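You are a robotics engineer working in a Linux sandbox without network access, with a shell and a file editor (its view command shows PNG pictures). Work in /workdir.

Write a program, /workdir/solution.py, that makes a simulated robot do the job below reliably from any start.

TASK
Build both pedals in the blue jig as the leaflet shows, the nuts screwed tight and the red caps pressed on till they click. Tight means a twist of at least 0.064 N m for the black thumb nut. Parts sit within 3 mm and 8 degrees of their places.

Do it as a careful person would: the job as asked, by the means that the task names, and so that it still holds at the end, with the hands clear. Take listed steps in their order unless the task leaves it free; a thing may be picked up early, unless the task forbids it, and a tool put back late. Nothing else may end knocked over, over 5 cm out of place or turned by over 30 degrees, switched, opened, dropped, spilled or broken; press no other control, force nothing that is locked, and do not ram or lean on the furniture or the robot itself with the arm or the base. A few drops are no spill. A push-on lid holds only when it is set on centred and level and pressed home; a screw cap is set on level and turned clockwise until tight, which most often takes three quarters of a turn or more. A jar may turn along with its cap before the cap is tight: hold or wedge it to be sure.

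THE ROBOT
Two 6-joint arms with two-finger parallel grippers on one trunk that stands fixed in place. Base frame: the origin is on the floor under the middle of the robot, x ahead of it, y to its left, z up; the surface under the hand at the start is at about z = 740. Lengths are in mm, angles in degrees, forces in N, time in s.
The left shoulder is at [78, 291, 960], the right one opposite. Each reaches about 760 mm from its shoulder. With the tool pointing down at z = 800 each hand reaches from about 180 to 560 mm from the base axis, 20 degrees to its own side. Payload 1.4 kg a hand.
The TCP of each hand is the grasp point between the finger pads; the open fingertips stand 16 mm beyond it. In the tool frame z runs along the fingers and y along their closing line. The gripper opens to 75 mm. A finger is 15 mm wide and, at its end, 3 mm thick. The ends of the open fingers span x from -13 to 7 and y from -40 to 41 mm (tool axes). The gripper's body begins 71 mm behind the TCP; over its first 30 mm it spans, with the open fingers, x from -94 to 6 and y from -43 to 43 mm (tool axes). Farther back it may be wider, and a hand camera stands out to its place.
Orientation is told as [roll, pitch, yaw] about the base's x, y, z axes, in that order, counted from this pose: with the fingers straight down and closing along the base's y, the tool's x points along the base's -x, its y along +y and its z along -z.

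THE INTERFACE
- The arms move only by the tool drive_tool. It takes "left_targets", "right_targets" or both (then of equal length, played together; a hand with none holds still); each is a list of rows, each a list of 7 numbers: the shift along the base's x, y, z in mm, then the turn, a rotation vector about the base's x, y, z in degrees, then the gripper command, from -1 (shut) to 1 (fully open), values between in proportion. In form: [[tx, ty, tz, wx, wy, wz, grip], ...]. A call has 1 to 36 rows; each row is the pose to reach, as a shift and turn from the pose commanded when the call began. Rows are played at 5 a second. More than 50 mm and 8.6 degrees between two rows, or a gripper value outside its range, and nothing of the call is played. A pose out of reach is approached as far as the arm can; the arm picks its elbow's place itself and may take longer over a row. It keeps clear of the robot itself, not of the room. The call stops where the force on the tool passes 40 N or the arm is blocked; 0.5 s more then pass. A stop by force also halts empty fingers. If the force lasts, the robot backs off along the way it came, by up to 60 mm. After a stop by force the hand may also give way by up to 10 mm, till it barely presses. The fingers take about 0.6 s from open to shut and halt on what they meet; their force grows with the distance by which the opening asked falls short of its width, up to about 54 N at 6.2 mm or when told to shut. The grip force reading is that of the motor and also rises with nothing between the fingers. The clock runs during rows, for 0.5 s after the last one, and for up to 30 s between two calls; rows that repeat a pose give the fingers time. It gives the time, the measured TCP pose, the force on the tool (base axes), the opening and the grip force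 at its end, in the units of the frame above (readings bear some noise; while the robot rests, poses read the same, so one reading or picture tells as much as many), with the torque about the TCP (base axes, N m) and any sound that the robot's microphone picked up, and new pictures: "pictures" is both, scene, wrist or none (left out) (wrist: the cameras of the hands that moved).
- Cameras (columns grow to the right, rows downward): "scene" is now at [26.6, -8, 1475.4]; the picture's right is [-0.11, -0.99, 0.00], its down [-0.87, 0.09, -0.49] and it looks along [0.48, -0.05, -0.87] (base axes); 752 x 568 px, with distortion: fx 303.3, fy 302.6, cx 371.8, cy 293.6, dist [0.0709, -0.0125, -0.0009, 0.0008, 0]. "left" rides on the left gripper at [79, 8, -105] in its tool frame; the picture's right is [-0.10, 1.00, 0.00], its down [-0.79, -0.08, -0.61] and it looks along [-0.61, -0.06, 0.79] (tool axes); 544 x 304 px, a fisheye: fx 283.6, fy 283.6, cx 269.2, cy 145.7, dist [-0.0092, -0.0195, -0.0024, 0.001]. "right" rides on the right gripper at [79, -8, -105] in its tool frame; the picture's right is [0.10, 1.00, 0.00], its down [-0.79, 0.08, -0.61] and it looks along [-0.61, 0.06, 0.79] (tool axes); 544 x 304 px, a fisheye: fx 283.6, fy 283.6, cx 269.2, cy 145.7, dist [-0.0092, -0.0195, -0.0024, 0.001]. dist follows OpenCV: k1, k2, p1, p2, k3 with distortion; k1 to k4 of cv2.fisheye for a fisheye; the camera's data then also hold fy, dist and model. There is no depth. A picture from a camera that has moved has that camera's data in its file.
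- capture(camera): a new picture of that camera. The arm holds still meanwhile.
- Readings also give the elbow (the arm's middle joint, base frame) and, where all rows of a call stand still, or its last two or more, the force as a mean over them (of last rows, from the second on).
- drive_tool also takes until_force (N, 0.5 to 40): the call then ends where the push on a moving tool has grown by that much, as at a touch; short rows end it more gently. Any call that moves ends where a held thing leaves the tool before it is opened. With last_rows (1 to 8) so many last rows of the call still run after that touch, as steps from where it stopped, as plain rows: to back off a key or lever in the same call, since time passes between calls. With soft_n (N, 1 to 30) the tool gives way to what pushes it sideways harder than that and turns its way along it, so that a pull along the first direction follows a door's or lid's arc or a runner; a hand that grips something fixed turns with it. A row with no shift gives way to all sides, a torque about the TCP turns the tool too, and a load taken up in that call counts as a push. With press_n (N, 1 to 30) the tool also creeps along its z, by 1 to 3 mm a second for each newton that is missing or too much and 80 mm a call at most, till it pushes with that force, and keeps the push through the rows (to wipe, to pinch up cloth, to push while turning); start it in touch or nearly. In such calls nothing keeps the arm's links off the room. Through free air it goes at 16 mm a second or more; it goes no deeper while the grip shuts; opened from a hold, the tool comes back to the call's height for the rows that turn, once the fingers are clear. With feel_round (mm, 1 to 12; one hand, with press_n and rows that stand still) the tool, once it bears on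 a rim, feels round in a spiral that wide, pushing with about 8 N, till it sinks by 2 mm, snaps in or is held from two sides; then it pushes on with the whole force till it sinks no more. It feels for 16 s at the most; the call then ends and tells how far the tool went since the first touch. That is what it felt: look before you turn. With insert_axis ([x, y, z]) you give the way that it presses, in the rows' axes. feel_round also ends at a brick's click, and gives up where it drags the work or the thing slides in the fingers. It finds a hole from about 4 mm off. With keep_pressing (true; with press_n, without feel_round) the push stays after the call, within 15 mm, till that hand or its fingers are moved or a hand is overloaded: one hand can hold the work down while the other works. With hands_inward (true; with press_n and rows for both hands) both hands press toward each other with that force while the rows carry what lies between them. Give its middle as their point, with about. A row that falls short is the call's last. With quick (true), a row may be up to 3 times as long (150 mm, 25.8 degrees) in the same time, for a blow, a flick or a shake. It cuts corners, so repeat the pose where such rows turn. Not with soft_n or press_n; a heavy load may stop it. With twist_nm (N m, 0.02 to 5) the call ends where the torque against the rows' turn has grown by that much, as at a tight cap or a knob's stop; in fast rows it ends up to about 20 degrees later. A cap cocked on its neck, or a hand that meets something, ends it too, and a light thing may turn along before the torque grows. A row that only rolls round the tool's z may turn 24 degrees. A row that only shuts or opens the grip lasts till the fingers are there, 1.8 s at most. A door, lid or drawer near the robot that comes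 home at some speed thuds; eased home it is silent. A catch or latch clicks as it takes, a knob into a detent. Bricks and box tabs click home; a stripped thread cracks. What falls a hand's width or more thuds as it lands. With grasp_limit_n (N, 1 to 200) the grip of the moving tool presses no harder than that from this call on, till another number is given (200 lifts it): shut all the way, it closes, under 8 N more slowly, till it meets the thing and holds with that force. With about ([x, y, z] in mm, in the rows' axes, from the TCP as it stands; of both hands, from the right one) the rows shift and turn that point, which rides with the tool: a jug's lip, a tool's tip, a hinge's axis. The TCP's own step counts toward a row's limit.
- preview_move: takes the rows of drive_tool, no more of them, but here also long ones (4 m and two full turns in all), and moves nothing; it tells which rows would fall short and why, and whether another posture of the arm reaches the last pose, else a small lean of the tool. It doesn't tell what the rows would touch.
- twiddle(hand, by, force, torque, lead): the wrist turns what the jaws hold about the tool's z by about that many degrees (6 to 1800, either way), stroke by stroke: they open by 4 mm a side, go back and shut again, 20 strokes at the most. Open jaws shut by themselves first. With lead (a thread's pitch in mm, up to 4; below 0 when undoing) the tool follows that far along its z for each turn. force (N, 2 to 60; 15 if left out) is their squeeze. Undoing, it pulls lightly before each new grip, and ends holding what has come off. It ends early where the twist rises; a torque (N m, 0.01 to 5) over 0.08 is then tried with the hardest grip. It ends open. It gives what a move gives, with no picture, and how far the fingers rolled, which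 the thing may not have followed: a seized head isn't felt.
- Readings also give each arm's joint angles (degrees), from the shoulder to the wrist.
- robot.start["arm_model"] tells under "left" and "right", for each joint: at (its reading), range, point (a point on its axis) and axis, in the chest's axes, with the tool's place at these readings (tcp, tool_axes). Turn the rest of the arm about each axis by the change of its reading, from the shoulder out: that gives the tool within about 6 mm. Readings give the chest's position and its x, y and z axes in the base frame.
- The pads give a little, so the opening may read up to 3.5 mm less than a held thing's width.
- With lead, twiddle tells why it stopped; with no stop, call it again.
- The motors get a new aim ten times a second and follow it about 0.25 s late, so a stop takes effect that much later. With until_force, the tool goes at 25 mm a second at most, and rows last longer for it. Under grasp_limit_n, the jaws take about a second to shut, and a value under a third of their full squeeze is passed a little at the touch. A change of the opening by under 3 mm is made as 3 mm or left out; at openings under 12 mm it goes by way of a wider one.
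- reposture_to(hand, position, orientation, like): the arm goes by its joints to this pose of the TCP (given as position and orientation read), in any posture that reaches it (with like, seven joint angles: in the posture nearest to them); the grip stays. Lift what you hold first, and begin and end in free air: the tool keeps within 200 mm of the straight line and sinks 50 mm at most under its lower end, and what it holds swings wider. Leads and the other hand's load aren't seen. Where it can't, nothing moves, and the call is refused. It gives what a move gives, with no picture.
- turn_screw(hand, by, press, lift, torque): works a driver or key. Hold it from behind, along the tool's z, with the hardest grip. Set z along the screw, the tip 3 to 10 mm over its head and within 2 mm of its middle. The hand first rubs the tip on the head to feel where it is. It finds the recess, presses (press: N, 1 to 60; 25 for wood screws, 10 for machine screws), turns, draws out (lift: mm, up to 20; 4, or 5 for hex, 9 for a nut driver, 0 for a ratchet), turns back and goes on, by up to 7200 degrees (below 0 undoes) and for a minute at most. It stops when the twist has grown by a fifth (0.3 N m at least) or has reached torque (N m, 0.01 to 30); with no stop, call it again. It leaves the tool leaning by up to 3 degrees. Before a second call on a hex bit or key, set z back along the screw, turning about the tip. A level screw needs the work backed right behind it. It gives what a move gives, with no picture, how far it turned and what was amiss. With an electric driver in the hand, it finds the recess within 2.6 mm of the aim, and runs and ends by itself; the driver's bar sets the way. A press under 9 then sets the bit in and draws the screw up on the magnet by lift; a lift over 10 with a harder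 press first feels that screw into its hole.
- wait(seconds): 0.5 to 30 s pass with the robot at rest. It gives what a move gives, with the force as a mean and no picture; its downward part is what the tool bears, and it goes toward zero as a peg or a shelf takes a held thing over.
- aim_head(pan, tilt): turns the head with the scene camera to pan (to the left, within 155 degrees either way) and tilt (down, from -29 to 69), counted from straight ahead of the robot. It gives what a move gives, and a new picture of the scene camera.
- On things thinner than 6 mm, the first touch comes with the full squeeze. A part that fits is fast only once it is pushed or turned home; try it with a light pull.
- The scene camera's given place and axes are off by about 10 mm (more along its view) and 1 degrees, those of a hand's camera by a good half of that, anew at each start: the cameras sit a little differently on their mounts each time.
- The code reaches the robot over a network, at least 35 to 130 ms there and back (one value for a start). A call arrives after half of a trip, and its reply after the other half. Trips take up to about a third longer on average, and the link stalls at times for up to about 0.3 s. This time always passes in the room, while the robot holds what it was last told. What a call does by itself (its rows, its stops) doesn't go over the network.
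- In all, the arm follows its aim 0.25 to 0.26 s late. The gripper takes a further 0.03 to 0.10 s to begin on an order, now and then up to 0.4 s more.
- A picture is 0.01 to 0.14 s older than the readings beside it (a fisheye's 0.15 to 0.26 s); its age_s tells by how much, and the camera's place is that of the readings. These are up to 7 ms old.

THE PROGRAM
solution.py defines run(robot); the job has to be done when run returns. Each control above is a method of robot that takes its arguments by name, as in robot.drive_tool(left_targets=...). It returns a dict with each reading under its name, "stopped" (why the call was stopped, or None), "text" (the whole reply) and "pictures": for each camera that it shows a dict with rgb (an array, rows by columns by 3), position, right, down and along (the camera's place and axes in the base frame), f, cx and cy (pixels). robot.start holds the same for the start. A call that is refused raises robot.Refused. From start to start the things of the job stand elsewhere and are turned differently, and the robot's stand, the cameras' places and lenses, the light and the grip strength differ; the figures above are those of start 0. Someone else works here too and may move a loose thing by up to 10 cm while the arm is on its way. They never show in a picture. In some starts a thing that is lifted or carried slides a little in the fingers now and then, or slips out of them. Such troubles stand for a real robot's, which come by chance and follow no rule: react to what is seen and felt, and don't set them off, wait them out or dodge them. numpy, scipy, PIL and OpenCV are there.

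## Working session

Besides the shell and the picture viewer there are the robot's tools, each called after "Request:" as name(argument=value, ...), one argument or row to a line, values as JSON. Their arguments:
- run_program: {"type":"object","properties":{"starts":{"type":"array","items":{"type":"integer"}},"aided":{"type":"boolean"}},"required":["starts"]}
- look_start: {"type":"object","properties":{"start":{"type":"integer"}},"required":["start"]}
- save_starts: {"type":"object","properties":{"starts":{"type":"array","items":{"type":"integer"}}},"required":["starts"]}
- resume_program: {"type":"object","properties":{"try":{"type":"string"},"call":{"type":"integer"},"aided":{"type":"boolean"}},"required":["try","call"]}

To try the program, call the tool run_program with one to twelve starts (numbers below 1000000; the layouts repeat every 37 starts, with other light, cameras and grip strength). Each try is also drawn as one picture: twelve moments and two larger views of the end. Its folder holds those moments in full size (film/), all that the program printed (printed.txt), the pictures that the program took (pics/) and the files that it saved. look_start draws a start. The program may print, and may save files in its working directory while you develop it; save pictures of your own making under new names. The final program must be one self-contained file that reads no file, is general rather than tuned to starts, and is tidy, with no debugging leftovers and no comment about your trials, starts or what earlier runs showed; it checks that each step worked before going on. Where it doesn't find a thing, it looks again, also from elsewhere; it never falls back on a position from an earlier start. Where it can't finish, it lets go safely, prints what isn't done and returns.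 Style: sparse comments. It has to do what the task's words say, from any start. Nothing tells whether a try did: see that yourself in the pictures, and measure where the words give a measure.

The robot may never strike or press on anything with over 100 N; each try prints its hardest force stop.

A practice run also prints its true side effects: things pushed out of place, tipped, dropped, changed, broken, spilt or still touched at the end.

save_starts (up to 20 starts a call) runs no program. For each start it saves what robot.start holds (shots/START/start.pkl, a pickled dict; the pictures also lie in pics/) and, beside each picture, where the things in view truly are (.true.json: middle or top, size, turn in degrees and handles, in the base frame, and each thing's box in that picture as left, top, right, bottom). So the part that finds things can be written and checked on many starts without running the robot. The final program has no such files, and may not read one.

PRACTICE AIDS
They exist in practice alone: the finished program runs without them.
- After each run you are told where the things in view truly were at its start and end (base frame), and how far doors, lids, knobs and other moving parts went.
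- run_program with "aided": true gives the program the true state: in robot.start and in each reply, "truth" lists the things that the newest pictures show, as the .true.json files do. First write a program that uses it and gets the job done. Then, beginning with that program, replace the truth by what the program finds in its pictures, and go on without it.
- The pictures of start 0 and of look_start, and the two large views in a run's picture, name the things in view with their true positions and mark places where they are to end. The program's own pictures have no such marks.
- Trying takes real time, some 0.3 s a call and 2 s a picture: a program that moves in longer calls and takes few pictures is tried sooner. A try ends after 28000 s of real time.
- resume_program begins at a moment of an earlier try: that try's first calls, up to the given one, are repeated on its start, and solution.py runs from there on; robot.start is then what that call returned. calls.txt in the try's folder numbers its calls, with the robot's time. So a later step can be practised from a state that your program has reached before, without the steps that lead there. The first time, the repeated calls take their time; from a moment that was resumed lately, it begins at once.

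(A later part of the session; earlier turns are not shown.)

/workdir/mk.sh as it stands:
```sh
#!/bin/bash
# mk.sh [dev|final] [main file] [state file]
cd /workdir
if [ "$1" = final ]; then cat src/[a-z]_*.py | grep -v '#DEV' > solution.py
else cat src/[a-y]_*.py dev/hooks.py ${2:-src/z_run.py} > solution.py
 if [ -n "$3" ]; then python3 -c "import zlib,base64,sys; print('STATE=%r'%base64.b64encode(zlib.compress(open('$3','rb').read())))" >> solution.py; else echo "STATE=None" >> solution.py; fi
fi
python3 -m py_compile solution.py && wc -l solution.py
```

```bash
cd /workdir && cat src/a_geometry.py src/b_model.py
```

```text
import contextlib
import functools
import itertools

import cv2
import numpy as np
from scipy.spatial import ConvexHull

X, Y, Z = np.eye(3)


def unit(v):
    return v / (np.linalg.norm(v, axis=-1, keepdims=True) + 1e-12)


def rot(w):
    return cv2.Rodrigues(np.asarray(w, float))[0]


def rotvec(R):
    w = np.array([R[2, 1] - R[1, 2], R[0, 2] - R[2, 0], R[1, 0] - R[0, 1]]) / 2
    s, c = np.linalg.norm(w), (np.trace(R) - 1) / 2
    if c < -0.99:
        return cv2.Rodrigues(np.ascontiguousarray(R))[0].ravel()
    return w if s < 1e-9 else w * np.arctan2(s, c) / s


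def turn(axis, degrees):
    return rot(np.asarray(axis, float) * np.radians(degrees))


def angle(a, b):
    return float(np.degrees(np.arccos(np.clip(unit(a) @ unit(b), -1, 1))))


def wrap(degrees, period=360):
    return (degrees + period / 2) % period - period / 2


def swing(a, b):
    """The shortest rotation that takes direction a to direction b."""
    return turn(unit(np.cross(a, b)), angle(a, b))


def square(R):
    u, _, v = np.linalg.svd(R)
    return u @ v


def spread(shift, degrees):
    """Covariance of a pose from standard deviations in mm and degrees."""
    return np.diag(np.r_[np.broadcast_to(shift, 3), np.radians(np.broadcast_to(degrees, 3))] ** 2)


def lever(r):
    """Maps a small motion (shift, turn) about one point to that about a point r away."""
    A = np.eye(6)
    A[:3, 3:] = [[0, r[2], -r[1]], [-r[2], 0, r[0]], [r[1], -r[0], 0]]
    return A


def hinged(r, shift, degrees):
    """Covariance of a pose that turns about a point r away from its origin."""
    return lever(-r) @ spread(shift, degrees) @ lever(-r).T


def both(R):
    return np.kron(np.eye(2), R)


class Pose:
    def __init__(self, p=(0, 0, 0), R=None):
        self.p = np.array(p, float)
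        self.R = np.eye(3) if R is None else R

    def __matmul__(self, other):
        if isinstance(other, Pose):
            return Pose(self.p + self.R @ other.p, self.R @ other.R)
        return np.asarray(other, float) @ self.R.T + self.p

    def inv(self):
        return Pose(-self.p @ self.R, self.R.T)

    def local(self, points):
        return (points - self.p) @ self.R

    def moved(self, x):
        return Pose(self.p + x[:3], rot(x[3:]) @ self.R)

    def shifted(self, d):
        return Pose(self.p + d, self.R)

    def turned(self, R, about):
        return Pose(about + R @ (self.p - about), R @ self.R)

    def minus(self, other):
        return np.r_[self.p - other.p, rotvec(self.R @ other.R.T)]

    @property
    def axis(self):
        return self.R[:, 2]

    @property
    def yaw(self):
        return float(np.degrees(np.arctan2(self.R[1, 0] - self.R[0, 1], self.R[0, 0] + self.R[1, 1])))


class Block:
    """A convex solid, given by its corners."""

    def __init__(self, corners, stuff, seen=True):
        self.corners = np.array(corners, float)
        self.stuff, self.seen = stuff, seen
        hull = ConvexHull(self.corners)
        eq = hull.equations
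        self.planes = eq[np.unique(np.round(eq, 4) + 0.0, axis=0, return_index=True)[1]]
        edges = {}
        for i, (face, around) in enumerate(zip(hull.simplices, hull.neighbors)):
            for k, j in enumerate(around):
                if eq[i, :3] @ eq[j, :3] < 0.9999:
                    edges[tuple(sorted(np.delete(face, k)))] = (eq[i], eq[j])
        order = sorted(edges)
        self.ends = self.corners[np.array(order)]
        self.sides = np.array([edges[e] for e in order])
        self.centre = (self.corners.min(0) + self.corners.max(0)) / 2
        self.radius = np.linalg.norm(self.corners - self.centre, axis=1).max()
        self.outlines = {}

    def outline(self, eye, step):
        if step not in self.outlines:
            span = self.ends[:, 1] - self.ends[:, 0]
            count = np.maximum(1, np.linalg.norm(span, axis=1) / step + 0.13).astype(int)
            edge = np.repeat(np.arange(len(count)), count)
            t = np.concatenate([(np.arange(n) + 0.5) / n for n in count])
            self.outlines[step] = self.ends[edge, 0] + span[edge] * t[:, None], unit(span)[edge], edge
        points, tangents, edge = self.outlines[step]
        return points, tangents, ((self.sides @ np.r_[eye, 1]).max(1) > 0)[edge]

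    def cast(self, eye, rays):
        slope = rays @ self.planes[:, :3].T
        slope[np.abs(slope) < 1e-12] = 1e-12
        t = -(self.planes @ np.r_[eye, 1]) / slope
        entry = np.where(slope < 0, t, -np.inf)
        face, near = entry.argmax(1), entry.max(1)
        near[(near > np.where(slope > 0, t, np.inf).min(1)) | (near < 0)] = np.inf
        return near, self.planes[face, :3], np.full(len(rays), self.stuff)

    def distance(self, points):
        out = points @ self.planes[:, :3].T + self.planes[:, 3]
        if len(self.planes) == 6:
            return np.where(out.max(1) > 0, np.linalg.norm(np.maximum(out, 0), axis=1), out.max(1))
        return out.max(1)

    def skin(self, step):
        return self.outline(self.centre, step)[0]


def box(x, y, z, stuff, seen=True):
    return Block([(a, b, c) for a in x for b in y for c in z], stuff, seen)


def prism(polygon, z, stuff):
    return Block([(a, b, c) for a, b in polygon for c in z], stuff)


def hexagon(flats, x=0.0, y=0.0):
    a = np.radians(np.arange(30, 390, 60))
    return np.c_[np.cos(a), np.sin(a)] * flats / np.sqrt(3) + (x, y)


class Turned:
    """A solid of revolution about z. Its profile runs (r, z[, stuff]) from the bottom outward, up and back in."""

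    def __init__(self, profile, stuff, at=(0, 0), seen=True):
        self.at = np.array([at[0], at[1], 0.0])
        self.seen = seen
        self.stuffs = np.array([p[2] if len(p) > 2 else stuff for p in profile[:-1]])
        self.profile = np.array([p[:2] for p in profile], float)
        (self.r0, self.z0), (self.r1, self.z1) = self.profile[:-1].T, self.profile[1:].T
        self.normal = unit(np.c_[self.z1 - self.z0, self.r0 - self.r1])
        self.flat = np.abs(self.z1 - self.z0) < 1e-9
        self.slope = (self.r1 - self.r0) / np.where(self.flat, 1, self.z1 - self.z0)
        self.low, self.high = self.profile[:, 1].min(), self.profile[:, 1].max()
        self.width = self.profile[:, 0].max()
        self.centre = self.at + Z * (self.low + self.high) / 2
        self.radius = np.hypot(self.width, (self.high - self.low) / 2)
        self.outlines = {}

    def outline(self, eye, step):
        if step not in self.outlines:
            rims = self.profile[:-1] if (self.profile[0] == self.profile[-1]).all() else self.profile
            points, tangents = [], []
            for r, z in rims[rims[:, 0] > 0]:
                a = np.linspace(0, 2 * np.pi, 4 * max(2, int(1.6 * r / step + 0.37)), endpoint=False)
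                points.append(np.c_[r * np.cos(a), r * np.sin(a), 0 * a + z])
                tangents.append(np.c_[-np.sin(a), np.cos(a), 0 * a])
            count = np.where(self.flat | (self.z1 < self.z0), 0, (self.z1 - self.z0) / step + 0.63).astype(int)
            k = np.repeat(np.arange(len(count)), count)
            t = np.concatenate([(np.arange(n) + 0.5) / max(n, 1) for n in count])
            self.outlines[step] = np.vstack(points), np.vstack(tangents), k, t
        points, tangents, k, t = self.outlines[step]
        e = eye - self.at
        z = self.z0[k] + t * (self.z1 - self.z0)[k]
        r = self.r0[k] + t * (self.r1 - self.r0)[k]
        c = (r + self.slope[k] * (e[2] - z)) / (np.hypot(e[0], e[1]) + 1e-9)
        half = np.arccos(np.clip(c, -1, 1))
        a = np.arctan2(e[1], e[0]) + np.r_[half, -half]
        r, z, s = np.tile(r, 2), np.tile(z, 2), np.tile(self.slope[k], 2)
        valid = np.r_[np.ones(len(points), bool), np.tile(np.abs(c) < 1, 2)]
        points = np.vstack([points, np.c_[r * np.cos(a), r * np.sin(a), z]])
        tangents = np.vstack([tangents, unit(np.c_[s * np.cos(a), s * np.sin(a), 1 + 0 * a])])
        return points + self.at, tangents, valid

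    def cast(self, eye, rays):
        e = eye - self.at
        dx, dy, dz = rays.T[:, :, None]
        r_eye = self.r0 + self.slope * (e[2] - self.z0)
        a = dx * dx + dy * dy - (self.slope * dz) ** 2 + 1e-12
        b = e[0] * dx + e[1] * dy - r_eye * self.slope * dz
        disc = b * b - a * (e[0] ** 2 + e[1] ** 2 - r_eye ** 2)
        t = (-b - np.sign(self.z1 - self.z0) * np.sqrt(np.maximum(disc, 0))) / a
        t = np.where(self.flat, (self.z0 - e[2]) / (dz + 1e-12), t)
        x, y, z = e[0] + t * dx, e[1] + t * dy, e[2] + t * dz
        r = np.hypot(x, y)
        inside = np.where(self.flat, (r - self.r0) * (r - self.r1) <= 0,
                          (disc > 0) & ((z - self.z0) * (z - self.z1) <= 0))
        t = np.where(inside & (t > 0), t, np.inf)
        k, i = t.argmin(1), np.arange(len(rays))
        radial = self.normal[k, 0] / (r[i, k] + 1e-9)
        return t[i, k], np.c_[x[i, k] * radial, y[i, k] * radial, self.normal[k, 1]], self.stuffs[k]

    def distance(self, points):
        q = points - self.at
        r, z = np.hypot(q[:, 0], q[:, 1])[:, None], q[:, 2:]
        dr, dz = self.r1 - self.r0, self.z1 - self.z0
        t = np.clip(((r - self.r0) * dr + (z - self.z0) * dz) / (dr * dr + dz * dz), 0, 1)
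        gap = np.hypot(r - self.r0 - t * dr, z - self.z0 - t * dz).min(1)
        crossed = ((self.z0 > z) != (self.z1 > z)) & (self.r0 + self.slope * (z - self.z0) > r)
        return np.where(crossed.sum(1) % 2 == 1, -gap, gap)

    def skin(self, step):
        sides = [self.outline(self.centre + 1e4 * d, step) for d in (X, Y)]
        return np.vstack([p[ok] for p, _, ok in sides])


# Shapes, in mm. The board's frame starts on its top, in the middle of the row of rings; x points to the jig.
(OTHER, WOOD, MAT, BLUE, SOCKET, WHITE, STAND, GREEN, BRASS, STEEL, MIRROR, ALLOY, DARK, RED, AMBER, BLACK, ROSE,
 PINK, MAROON, DUSK, FINGER) = range(21)
COLOURS = np.array([  # lit from above, and on an upright face
    [(120, 120, 120), (120, 120, 120)],
    [(195, 165, 118), (95, 78, 48)],
    [(102, 120, 95), (70, 84, 64)],
    [(58, 95, 118), (50, 64, 66)],
    [(12, 25, 33), (12, 25, 33)],
    [(225, 218, 195), (135, 126, 110)],
    [(140, 108, 68), (58, 39, 19)],
    [(36, 105, 52), (22, 62, 32)],
    [(190, 145, 45), (125, 82, 17)],
    [(160, 151, 140), (112, 96, 72)],
    [(95, 92, 86), (72, 66, 56)],
    [(150, 145, 132), (108, 98, 80)],
    [(35, 32, 28), (35, 32, 28)],
    [(190, 44, 36), (155, 33, 26)],
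    [(255, 175, 90), (180, 95, 28)],
    [(72, 67, 58), (26, 21, 15)],
    [(78, 18, 16), (78, 18, 16)],
    [(185, 125, 112), (150, 70, 62)],
    [(55, 10, 8), (55, 10, 8)],
    [(90, 50, 50), (60, 13, 9)],
    [(45, 42, 38), (38, 34, 29)]], float)

TABLE_HEIGHT = 740.0
THICKNESS = 12.0
BOARD_X, BOARD_Y = (-41.7, 216.5), (-314.0, 314.0)
AREA = np.array([(-115, -410), (390, 410)])  # where parts may lie
JIG_X, JIG_TOP, SOCKET_Y = 149.8, 20.0, 64.0
STAND_TOP = 10.0
RINGS = {  # place in the row, radius, bore, height, radius of its stand
    'large bearing': (45, 10.6, 6.0, 7.0, 9.0),
    'bush': (100, 6.5, 3.7, 8.0, 5.6),
    'seal': (155, 11.5, 6.1, 4.0, 9.5),
    'small bearing': (210, 8.5, 3.65, 6.0, 7.0),
    'nut': (265, 8.1, 3.55, 11.0, 6.5)}
CHANNEL_Y = 36.9
CAP = [(0, 25, MAROON), (10.8, 25, MAROON), (10.8, 0), (13, 0), (13, 22), (10, 27), (0, 27)]
POST = [(10.75, JIG_TOP), (16.9, JIG_TOP), (16.9, 42), (13.3, 42), (10.75, 37)]


def pillar(radius, top, at):
    return Turned([(0, 0), (radius, 0), (radius, top), (0, top)], STAND, at)


def board_solids():
    outline = [(JIG_X + a * (31.7 - u), b * (124.7 - v)) for a in (1, -1) for b in (1, -1) for u, v in ((0, 3), (3, 0))]
    solids = [box(BOARD_X, BOARD_Y, (-THICKNESS, 0), WOOD), box((-90, 370), (-365, 365), (-22, -11.2), MAT, False),
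              prism(outline, (0, JIG_TOP), BLUE)]
    for s in (1, -1):
        solids.append(prism(hexagon(17.4, JIG_X, s * SOCKET_Y), (JIG_TOP - 0.3, JIG_TOP + 0.02), SOCKET))
        solids += [Block([(JIG_X + a * x, s * SOCKET_Y + b * y, z) for x, z in POST for y in (32, 42)], WHITE)
                   for a in (1, -1) for b in (1, -1)]
        solids += [pillar(ring[4], STAND_TOP, (0, s * ring[0])) for ring in RINGS.values()]
        solids += [box((76.5, 99.5), (s * y - 8, s * y + 8), (0, 18.2), STAND) for y in (165, 220)]
        solids.append(pillar(13.9, 12.9, (102.9, s * 280)))
        solids.append(Turned([(0, 0), (12.8, 0), (12.8, 4), (9.7, 4), (9.7, 9.2), (0, 9.2)], STAND, (179.7, s * 214.8)))
    return solids


def bench_solids():
    """The bench, and the room beside and behind the mat that the hands stay out of."""
    spans = [((-115, 700), (-620, 620), (-60, -THICKNESS)), ((345, 700), (-620, 620), (-60, 45)), ((420, 700), (-620, 620), (-60, 400))]
    for s in (1, -1):
        spans += [((-115, 700), (s * 425, s * 620), (-60, 25)), ((-300, 700), (s * 575, s * 800), (-60, 600))]
    return [box(*span, OTHER, False) for span in spans]


def ring_solids(kind, stuff, face=None, rim=1.3):
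    _, r, bore, h, _ = RINGS[kind]
    foot, top = ([(bore + 1.3, 0, face), (r - rim, 0)], [(r - rim, h, face), (bore + 1.3, h)]) if face else ([], [])
    return [Turned([(bore, 0), *foot, (r, 0), (r, h), *top, (bore, h, DARK if face else stuff), (bore, 0)], stuff)]


def body_solids():
    solids = [Turned([(10.8, 0), (12.9, 0), (12.9, 9.1), (10.1, 11.7), (10.1, 62.1), (12.9, 64.3), (12.9, 76), (10.4, 76),
                      (10.4, 80), (8.65, 80, DARK), (8.65, 74, DARK), (6.6, 74, DARK), (6.6, 7), (10.8, 7), (10.8, 0)], ALLOY)]
    for s in (1, -1):
        solids += [box((-6.55, 6.55), (s * 10, s * 30.1), z, ALLOY) for z in ((6.8, 12.5), (57.1, 63.1))]
        solids.append(box((-9.65, 9.65), (s * 30.1, s * 33.1), (4, 65.8), ALLOY))
        for a in (1, -1):
            solids.append(box((a * 7.3, a * 9.65), (s * 33.1, s * 40.7), (4, 65.8), ALLOY))
            solids.append(box((a * 5.1, a * 9.65), (s * 40.7, s * 43.15), (4, 65.8), ALLOY))
    return solids + [box((-7.3, 7.3), (s * 33.1, s * 40.7), (14, 65.7), DARK, False) for s in (1, -1)]


SHAPES = {
    'spindle': [prism(hexagon(17.1), (11.3, 20), MIRROR),
                Turned([(0, 0), (6.5, 0), (6.5, 11.3), (0, 11.3)], MIRROR),
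                Turned([(0, 20), (5.85, 20), (5.85, 32), (5, 34), (3.5, 94), (3.5, 111), (3, 111), (3, 120), (0, 120)], MIRROR)],
    'seal': ring_solids('seal', GREEN),
    'large bearing': ring_solids('large bearing', STEEL, DARK),
    'body': body_solids(),
    'small bearing': ring_solids('small bearing', STEEL, ROSE, 0.9),
    'bush': ring_solids('bush', BRASS),
    'nut': ring_solids('nut', BLACK),
    'cap': [Turned(CAP, RED)],
    'reflector': [box((-6.85, 6.85), (-3.3, 3.3), (0, 59.7), AMBER)]}
SHADED = {'cap': [Turned(CAP, DUSK)]}  # as it looks between the fingers
LIT = {**SHAPES, 'small bearing': ring_solids('small bearing', STEEL, PINK, 0.9)}  # as they look in the open
PATTERNED = ('small bearing',)  # its face shows rings too fine to count as edges
STRAYS = ('body', 'cap')  # these have no fixed place

HOMES = ([(kind, (0, s * ring[0], STAND_TOP)) for kind, ring in RINGS.items() for s in (1, -1)]
         + [('reflector', (88, s * y, 0)) for y in (165, 220) for s in (1, -1)]
         + [('spindle', (102.9, s * 280, 2)) for s in (1, -1)])


def finger_blocks(gap, slack=0.0):
    tip = [(6.3, 0, 14), (6.3, 2.8, 14), (-5.7, -0.15, 14), (-5.7, 2.5, 14)]
    middle = [(6.4, 0, -13.2), (6.4, 7.55, -13.2), (-29.4, 0.6, -13.2), (-29.4, 2.5 + 4 * slack, -13.2)]
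    root = [(6.6, 0, -45.2), (6.6, 20.7, -45.2), (-58.9, 2.9, -45.2), (-58.9, 4.5 + 14 * slack, -45.2)]
    blocks = []
    for s in (1, -1):
        blocks += [Block((np.array(corners) + Y * gap / 2) * (1, s, 1), FINGER) for corners in (tip + middle, middle + root)]
        blocks.append(box((-90, 6.6 + slack), (s * gap / 2, s * (gap / 2 + 24 + slack)), (-61 - 9 * slack, -45.2), FINGER, False))
    return blocks


def finger_solids(gap):
    return finger_blocks(gap) + [box((-94, 6.5), (gap / 2 - 36, gap / 2 + 23), (-69, -57), FINGER, False),
                                 box((-94, 4), (-43, 43), (-101, -70), FINGER, False)]


def hand_solids(gap, lens):
    """The room that a hand takes, in its tool frame."""
    camera = [lens @ (x, y, z) for x in (-13, 13) for y in (-13, 13) for z in (-23, 2)]
    bar = [np.add(end, (0, y, z)) for end in ((0, 0, -110), lens @ (0, 0, -12)) for y in (-6, 6) for z in (-6, 6)]
    return finger_blocks(gap, 1) + [box((-95, 7), (-44, 44), (-101, -69), FINGER), box((-90, 0), (-45, 45), (-270, -101), FINGER),
                                    Block(camera, FINGER), Block(bar, FINGER)]
```

```bash
cd /workdir && cat src/c_vision.py
```

```text
class Thing:
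    """A rigid set of solids. With a hand, its pose is told in that hand's tool frame, else in the board's."""

    def __init__(self, kind, solids, pose=None, cov=None):
        self.kind, self.solids = kind, solids
        self.pose = pose or Pose()
        self.rest, self.cov = self.pose, cov
        self.hand = None
        self.trusted, self.shade = True, 1.0
        self.found, self.shown, self.imprint = 0.0, 0, None
        self.skin = np.vstack([solid.skin(3 if solid.radius < 100 else 12) for solid in solids])

    def put(self, pose, cov, hand=None):
        """Pictures may then move the thing from this pose as far as `cov` allows."""
        self.pose = self.rest = pose
        self.cov, self.hand = cov, hand


class Part(Thing):
    """A part of a pedal. While it is not trusted, its pose only tells where it was last."""

    def __init__(self, kind, place=None):
        super().__init__(kind, SHAPES[kind], None if place is None else Pose(place), spread((0.3, 0.3, 0.2), 0.6))
        self.trusted = self.traced = place is not None
        self.rise = 16 if kind in RINGS else 24  # lifted by this much, it is free
        self.seat, self.misses, self.pushes, self.tried, self.shunned = None, 0, 0, [], []
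        self.waiting = self.stuck = self.snapped = self.done = False


class View:
    """A picture with its lens. The camera sits at `mount` on a carrier (tool or head) that stands at `pose`."""

    def __init__(self, picture, pose, mount=None, cov=None, hand=None):
        self.rgb = picture['rgb']
        self.f = np.array([picture['f'], picture.get('fy', picture['f'])])
        self.c = np.array([picture['cx'], picture['cy']])
        self.dist = np.array(picture.get('dist', np.zeros(5)), float)
        self.fisheye = picture.get('model') == 'fisheye'
        self.pose, self.mount, self.cov, self.hand = pose, mount or Pose(), cov, hand
        self.image = self.rgb.astype(np.float32)
        self.light = (self.image / 255) ** GAMMA
        self.size = np.array(self.rgb.shape[1::-1])
        self.cast = np.zeros(3)
        self.riders = []
        self.slopes = {}

    @property
    def camera(self):
        return self.pose @ self.mount

    def pixels(self, q):
        d = self.dist
        if self.fisheye:
            r = np.hypot(q[..., 0], q[..., 1]) + 1e-9
            t = np.arctan2(r, q[..., 2])
            s = np.minimum(t * t, 2.0)
            t = t * (1 + s * (d[0] + s * (d[1] + s * (d[2] + s * d[3]))))
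            return q[..., :2] * (t / r)[..., None] * self.f + self.c
        m = q[..., :2] / np.maximum(q[..., 2:], 1e-3)
        return self.bend(m) * self.f + self.c

    def bend(self, m):
        k1, k2, p1, p2, k3 = self.dist
        x, y = m[..., 0], m[..., 1]
        s = np.minimum(x * x + y * y, 3.0)
        k = 1 + s * (k1 + s * (k2 + s * k3))
        return np.stack([x * k + 2 * p1 * x * y + p2 * (s + 2 * x * x),
                         y * k + 2 * p2 * x * y + p1 * (s + 2 * y * y)], -1)

    def project(self, points):
        return self.pixels(self.camera.local(np.asarray(points, float)))

    def rays(self, uv):
        m, d = (np.asarray(uv, float) - self.c) / self.f, self.dist
        if self.fisheye:
            t = seen = np.hypot(m[..., 0], m[..., 1]) + 1e-12
            for _ in range(8):
                s = np.minimum(t * t, 2.0)
                t = seen / (1 + s * (d[0] + s * (d[1] + s * (d[2] + s * d[3]))))
            q = np.concatenate([m * (np.sin(t) / seen)[..., None], np.cos(t)[..., None]], -1)
        else:
            flat = m
            for _ in range(8):
                flat = flat + m - self.bend(flat)
            q = unit(np.concatenate([flat, np.ones_like(flat[..., :1])], -1))
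        return q @ self.camera.R.T

    def at_height(self, uv, z):
        eye, rays = self.camera.p, self.rays(uv)
        return eye + rays * ((z - eye[2]) / np.minimum(rays[..., 2], -1e-3))[..., None]

    def inside(self, uv, margin=3):
        ok = ((uv > margin) & (uv < self.size - 1 - margin)).all(-1)
        return ok & (np.linalg.norm((uv - self.c) / self.f, axis=-1) < (0.97 if self.fisheye else 1.6))

    def place(self, thing):
        return self.pose @ thing.pose if thing.hand is not None and thing.hand is self.hand else where(thing)

    def gradients(self, blur):
        if blur not in self.slopes:
            soft = cv2.GaussianBlur(tint(self.image).astype(np.float32), (0, 0), blur)
            self.slopes[blur] = np.concatenate(np.gradient(soft, axis=(1, 0)), -1) * 2.5 * np.hypot(blur, 1)
        return self.slopes[blur]


def where(thing):
    return thing.pose if thing.hand is None else thing.hand.pose @ thing.pose


GAMMA = 2.2
OPPONENT = np.array([[0.3, 0.45, 0.25], [1.3, -1.3, 0], [0.65, 0.65, -1.3]])


def tint(rgb):
    """Brightness and two hues, on a log scale."""
    return np.log(rgb + 12.0) @ OPPONENT.T


def sample(image, uv):
    uv = np.asarray(uv, np.float32)
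    flat = uv.reshape(-1, 2)
    x, y = np.clip(flat, 0, np.array(image.shape[1::-1]) - 1.001).T
    i, j = y.astype(int), x.astype(int)
    a, b = (x - j)[:, None], (y - i)[:, None]
    image = image.reshape(image.shape[0], image.shape[1], -1)
    out = (image[i, j] * (1 - a) + image[i, j + 1] * a) * (1 - b) + (image[i + 1, j] * (1 - a) + image[i + 1, j + 1] * a) * b
    return out.reshape(uv.shape[:-1] + image.shape[2:])


def trace(view, things, rays):
    """Depth, expected colour, stuff and owner of what each ray meets first."""
    eye = view.camera.p
    depth, up = np.full(len(rays), np.inf), np.zeros(len(rays))
    stuff, owner = np.zeros(len(rays), int), np.full(len(rays), -1)
    for n, thing in enumerate(things):
        pose = view.place(thing)
        e = pose.local(eye)
        for solid in thing.solids:
            to = pose.R @ (solid.centre - e)
            far = to @ to - solid.radius ** 2
            i = np.flatnonzero(rays @ to > np.sqrt(far)) if far > 0 else np.arange(len(rays))
            if len(i):
                t, normal, s = solid.cast(e, rays[i] @ pose.R)
                hit = t < depth[i]
                i = i[hit]
                depth[i], up[i], stuff[i], owner[i] = t[hit], normal[hit] @ pose.R[2], s[hit], n
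    light, shade = np.clip(up, 0, 1)[:, None], np.array([thing.shade for thing in things] + [1.0])[owner, None]
    return depth, (COLOURS[stuff, 0] * light + COLOURS[stuff, 1] * (1 - light)) * shade, stuff, owner


class Edges:
    """The edges that a view should show: where, which way, and the colours expected on their two sides."""

    FIELDS = 'owner solid index step local points uv normal first second sure'.split()

    def __init__(self, view, things, only=None, spacing=4.0, faint=0.2):
        camera, parts = view.camera, []
        for n, thing in enumerate(things):
            if not thing.trusted if only is None else thing not in only:
                continue
            pose = view.place(thing)
            eye = pose.local(camera.p)
            ahead = camera.axis @ pose.R
            for k, solid in enumerate(thing.solids):
                to = solid.centre - eye
                if solid.seen and to @ ahead > 0.35 * np.linalg.norm(to) - 1.4 * solid.radius:
                    reach = max(np.linalg.norm(to), 0.9 * solid.radius)
                    step = 1.5 ** np.round(np.log(spacing * reach / view.f[0]) / np.log(1.5))
                    step *= 2 if solid.radius > 100 else 1
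                    local, tangents, ok = solid.outline(eye, step)
                    i = np.flatnonzero(ok)
                    parts.append((0 * i + n, 0 * i + k, i, 0 * i + step, local[i], pose @ local[i], tangents[i] @ pose.R.T))
        parts = parts or [(np.zeros(0, int),) * 4 + (np.zeros((0, 3)),) * 3]
        self.owner, self.solid, self.index, self.step, self.local, self.points, tangents = map(np.concatenate, zip(*parts))
        self.uv = view.project(self.points)
        along = view.project(self.points + 0.1 * tangents) - self.uv
        self.normal = unit(along)[:, ::-1] * (1, -1)
        reach = np.linalg.norm(self.points - camera.p, axis=1)
        self.keep(view.inside(self.uv) & (np.linalg.norm(along, axis=1) * reach > 0.015 * view.f[0]))
        reach = np.linalg.norm(self.points - camera.p, axis=1)
        offsets = np.array([-1.6, -0.25, 0.25, 1.6])[:, None, None]
        rays = view.rays(self.uv + offsets * self.normal).reshape(-1, 3)
        depth, colour, stuff, owner = (a.reshape((4, -1) + a.shape[1:]) for a in trace(view, things, rays))
        colour = tint(colour)
        self.first, self.second = colour[0], colour[3]
        self.sure = ~np.isin(stuff[[0, 3]].T, (OTHER, MIRROR))
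        slack = 1.0 + reach / view.f[0]
        visible = (depth[1:3].max(0) > reach - slack) & (depth[1:3].min(0) > reach - 4 * slack)
        visible &= (owner[1] == self.owner) | (owner[2] == self.owner)
        contrast = np.linalg.norm(colour[2] - colour[1], axis=1)
        clean = np.linalg.norm(colour[0] - colour[1], axis=1) + np.linalg.norm(colour[3] - colour[2], axis=1) < 0.6 * contrast
        self.keep(visible & clean & ((contrast > faint) | ~self.sure.all(1)) & self.sure.any(1))

    def keep(self, mask):
        for name in self.FIELDS:
            if hasattr(self, name):
                setattr(self, name, getattr(self, name)[mask])

    def find(self, view, reach):
        """Looks across each edge; gives how far off it shows (px) and how well it matches (0 to 1)."""
        s = np.arange(-reach - 2.5, reach + 2.6, 0.5)
        line = self.uv[:, None] + s[:, None] * self.normal[:, None]
        aside = self.normal[:, None, ::-1] * (0.9, -0.9)
        rgb = (sample(view.image, line) + sample(view.image, line + aside) + sample(view.image, line - aside)) / 3
        colour = tint(rgb) - view.cast
        before, after = colour[:, :-8], colour[:, 8:]
        light = sum(sample(view.light, line + k * aside) for k in (-1, 0, 1)) / 3
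        jump = after - before
        size = np.linalg.norm(jump, axis=2)
        expected = np.where(self.sure[:, 1:, None], self.second[:, None], after) - np.where(self.sure[:, :1, None], self.first[:, None], before)
        score = np.maximum(0, (unit(jump) * unit(expected)).sum(2)) ** 2 * size / (size + 0.3 * np.linalg.norm(expected, axis=2) + 0.06)
        for seen, wanted, sure in ((before, self.first, self.sure[:, :1]), (after, self.second, self.sure[:, 1:])):
            miss = (((seen - wanted[:, None]) / (0.9, 0.4, 0.4)) ** 2).sum(2) / (1 + 0.25 * (expected ** 2).sum(2))
            score = score * np.where(sure, 1 / (1 + 0.5 * miss), 0.8)
        way = (light[:, 8:] - light[:, :-8]) / (light[:, 8:] + light[:, :-8] + 0.004)
        whole = ((light[:, 8:] - light[:, :-8]) * way).sum(2)
        rise = light[:, 3:] - light[:, :-3]
        rise = (rise[:, 1:] + rise[:, :-1]) / 2
        left, middle, right = ((rise[:, k:k + size.shape[1]] * way).sum(2) for k in (1, 2, 3))
        peak = (middle >= left) & (middle > right) & (middle > 0.25 * whole)
        s = s[4:-4]
        best = (score * peak * np.exp(-0.5 * (s / (0.9 * reach)) ** 2)).argmax(1)
        i = np.arange(len(best)), best
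        fine = 0.25 * (left[i] - right[i]) / np.minimum(left[i] - 2 * middle[i] + right[i], -1e-6)
        return s[best] + np.clip(fine, -0.25, 0.25), (score * peak)[i]


class Pattern:
    """The pixels inside a thing's outline, set against how it should look. Each counts like a faint point of an edge."""

    def __init__(self, view, things, thing, blur):
        outline = view.project(view.place(thing) @ thing.skin)
        corner = np.floor(outline.min(0)) - 1
        size = np.clip(np.ceil(outline.max(0)) + 2 - corner, 4, 70).astype(int)
        uv = corner + np.stack(np.meshgrid(*map(np.arange, size)), -1)
        fine = uv + 0.25 * np.array([(1, 1), (1, -1), (-1, 1), (-1, -1)])[:, None, None]
        depth, colour, _, owner = trace(view, things, view.rays(fine.reshape(-1, 2)))
        own = owner == things.index(thing)
        layers = np.c_[own, np.where(own, depth, 0), own[:, None] * colour ** GAMMA].reshape(4, *size[::-1], 5).mean(0)
        layers = cv2.GaussianBlur(layers, (0, 0), 0.8)
        inner, layers = (layers[..., 0] > 0.85) & view.inside(uv), layers / (layers[..., :1] + 1e-6)
        pair = np.concatenate([tint(layers[..., 2:] ** (1 / GAMMA))[..., :2], tint(sample(view.image, uv))[..., :2]], -1)
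        if blur:
            cover = cv2.GaussianBlur(1.0 * inner, (0, 0), blur) + 1e-6
            pair = cv2.GaussianBlur(pair * inner[..., None], (0, 0), blur) / cover[..., None]
        slope = np.stack(np.gradient(pair[..., 0], axis=(1, 0)), -1)[inner]
        wanted, seen = np.split(pair[inner] - pair[inner].sum(0) / max(inner.sum(), 1), 2, axis=1)
        self.uv, self.normal, self.owner = uv[inner], unit(slope), np.full(len(slope), things.index(thing))
        self.points = view.camera.p + view.rays(self.uv) * layers[inner, 1:2]
        alike = (unit(wanted.T) * unit(seen.T)).sum(1) * min(1, len(seen) / 150)
        self.likeness = float(alike @ (0.25, 0.75))
        self.both = alike #DEV
        gain = np.clip(np.linalg.norm(seen[:, 0]) / (np.linalg.norm(wanted[:, 0]) + 1e-6), 0.5, 2)
        slope = np.linalg.norm(slope, axis=1) + 1e-6
        self.miss, self.weight = (wanted - seen / gain)[:, 0] / slope, 2 * slope ** 2 * max(alike[0], 0)


def image_motion(view, edges, things, free):
    """How each edge point moves in the picture (2 x n) for small motions of the free views and things."""
    camera = view.camera
    q = camera.local(edges.points)
    slope = np.stack([view.pixels(q + 0.01 * d) - edges.uv for d in np.eye(3)], -1) * 100 @ camera.R.T
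    J = np.zeros((len(q), 2, 6 * len(free)))
    riding = np.array([t.hand is not None and t.hand is view.hand for t in things])[edges.owner]
    for k, item in enumerate(free):
        if item is view:
            i, sign, origin, axes = ~riding, -1, view.pose.p, np.eye(3)
        elif item in things:
            i, sign, origin = edges.owner == things.index(item), 1, view.place(item).p
            axes = view.place(item).R @ item.pose.R.T
        else:
            continue
        arm = (edges.points[i] - origin)[:, None]
        J[i, :, 6 * k:6 * k + 6] = sign * np.concatenate([slope[i] @ axes, np.cross(arm, slope[i]) @ axes], -1)
    return J


def search(view, things, item, only=None, bright=False, count=700):
    """Coarse placing of a view or a thing within its uncertainty, by trying many poses on a blurred picture."""
    edges = Edges(view, things, only, spacing=6, faint=0.35)
    if len(edges.uv) < 12:
        return
    rng = np.random.default_rng(1)
    edges.keep(rng.permutation(len(edges.uv))[:350])
    J = image_motion(view, edges, things, [item])
    known = edges.sure.all(1) | bright
    jump = edges.second - edges.first
    wanted = (edges.normal[:, :, None] * (unit(jump) / np.clip(0.6 * np.linalg.norm(jump, axis=1), 0.3, 0.8)[:, None])[:, None])
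    wanted = (wanted.reshape(-1, 6) * known[:, None]).astype(np.float32)
    information = np.linalg.inv(item.cov)
    mean, cov = np.zeros(6), item.cov
    size = np.sqrt(np.einsum('nia,ab,nib->n', J, cov, J).mean())
    for blur in [b for b in (8, 8, 5, 5, 3, 3, 2, 1.5) if b < max(size, 2.1)]:
        tries = mean + rng.standard_normal((count, 6)) @ np.linalg.cholesky(cov).T
        uv = np.clip(edges.uv + (tries @ J.reshape(-1, 6).T).reshape(count, -1, 2) + 0.5, 0, view.size - 1).astype(int)
        match = np.einsum('tnc,nc->tn', view.gradients(blur)[uv[..., 1], uv[..., 0]], wanted)
        score = np.clip(match, -0.3, 1).sum(1) / max(known.sum(), 20) - 0.002 * np.einsum('ta,ab,tb->t', tries, information, tries)
        elite = tries[np.argsort(-score)[:count // 20]]
        mean, cov = elite.mean(0), 1.3 * np.cov(elite.T) + 0.03 * cov
    item.pose = item.pose.moved(mean)


def fit(views, things, free, only=None, reaches=(6, 3, 2), start=None, noise=0.55):
    """Moves the free views and things till their edges lie on the pictures'. Gives each thing's share of edges found."""
    start = start or [item.pose for item in free]
    prior = np.zeros((6 * len(free),) * 2)
    for k, item in enumerate(free):
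        prior[6 * k:6 * k + 6, 6 * k:6 * k + 6] = np.linalg.inv(item.cov)
    for reach in reaches:
        rows, misses, weights, owners = [], [], [], []
        for view in views:
            scene = things + view.riders
            edges = Edges(view, scene, only)
            miss, weight = edges.find(view, reach)
            rows.append(np.einsum('ni,nia->na', edges.normal, image_motion(view, edges, scene, free)))
            misses.append(miss)
            weights.append(np.clip((weight - 0.08) / 0.35, 0, 1))
            owners += [scene[n] for n in edges.owner]
            view.edges, view.miss, view.weight = edges, miss, weights[-1]
        count, likeness = len(owners), {}
        for view, thing in itertools.product(views, [item for item in free if item in things and item.kind in PATTERNED]):
            scene = things + view.riders
            pattern = Pattern(view, scene, thing, max(reach - 3, 0) / 2.5)
            rows.append(np.einsum('ni,nia->na', pattern.normal, image_motion(view, pattern, scene, free)))
            misses.append(pattern.miss)
            weights.append(pattern.weight)
            likeness.setdefault(thing, []).append(pattern.likeness)
            thing.both = pattern.both #DEV
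        J, miss, weight = np.vstack(rows), np.concatenate(misses), np.concatenate(weights)
        offset = np.concatenate([item.pose.minus(first) for item, first in zip(free, start)] + [np.zeros(0)])
        x = np.zeros(len(offset))
        for scale in np.geomspace(reach, max(0.6, reach / 4), 6):
            w = weight / (1 + ((miss - J @ x) / scale) ** 2) ** 2 / noise ** 2
            information = prior + (J.T * w) @ J
            x = np.linalg.solve(information, J.T @ (w * miss) - prior @ offset)
        for k, item in enumerate(free):
            item.pose = item.pose.moved(x[6 * k:6 * k + 6])
    cov = np.linalg.inv(information)
    for k, item in enumerate(free):
        item.fitted = cov[6 * k:6 * k + 6, 6 * k:6 * k + 6]
    found = (np.minimum(1, 2 * weight) * (np.abs(miss - J @ x) < 1.0))[:count]
    tally = {}
    for thing, f in zip(owners, found):
        tally.setdefault(thing, []).append(f)
    for thing in things + [r for view in views for r in view.riders]:
        thing.shown = len(tally.get(thing, ()))
        share = float(np.mean(tally.get(thing, 0.0)))
        thing.found = share + (1 - share) * max(0, max(likeness.get(thing, [0])) - 0.25)
        thing.dbg = share, max(likeness.get(thing, [0])) #DEV
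    return float(found.mean()) if len(found) else 0.0


class Imprint:
    """The colours that a view shows on a thing's surface."""

    def __init__(self, view, things, thing):
        outline = np.clip(view.project(view.place(thing) @ thing.skin), 0, view.size)
        uv = np.stack(np.meshgrid(*np.linspace(outline.min(0), outline.max(0), 40).T), -1).reshape(-1, 2)
        rays = view.rays(uv)
        depth, _, _, owner = trace(view, things + view.riders, rays)
        own = (owner == things.index(thing)) & view.inside(uv)
        self.points = view.place(thing).local(view.camera.p + rays[own] * depth[own, None])
        self.colours = tint(sample(view.image, uv[own]))

    def change(self, view, thing):
        """How much they differ in a later view, if the thing is where it is thought to be."""
        uv = view.project(view.place(thing) @ self.points)
        miss = (tint(sample(view.image, uv)) - self.colours)[view.inside(uv)]
        return float(np.minimum(np.linalg.norm(miss - np.median(miss, 0), axis=1), 1).mean()) if len(miss) else 1.0


def balance(view, things):
    """Finds the picture's colour cast from the wood of the board."""
    uv = np.stack(np.meshgrid(*(np.arange(8, n, 14.0) for n in view.size)), -1).reshape(-1, 2)
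    _, colour, stuff, _ = trace(view, things + view.riders, view.rays(uv))
    wood = (stuff == WOOD) & view.inside(uv)
    if wood.sum() > 25:
        view.cast = np.median(tint(sample(view.image, uv[wood])) - tint(colour[wood]), 0)
    return wood.sum() > 25
```

```bash
cd /workdir && export OMP_NUM_THREADS=1 && ./mk.sh dev && mkdir -p bak/src_r027 && cp src/*.py bak/src_r027/ && (time timeout 500 python3 dev/sim.py stub 11 2>&1 | tail -8)
```

```text
2337 solution.py
    ~~~~~^^^^^^^^^^^^^^^^^^^
  File "/workdir/src/h_work.py", line 38, in watch
    thing.imprint = Imprint(view, cell.scene(), thing)
                    ~~~~~~~^^^^^^^^^^^^^^^^^^^^^^^^^^^
  File "/workdir/src/c_vision.py", line 359, in __init__
    outline = np.clip(view.project(view.place(thing) @ thing.skin), 0, view.size)
                      ^^^^^^^^^^^^
AttributeError: 'V' object has no attribute 'project'
real	0m6.195s
user	0m6.115s
sys	0m0.071s
```

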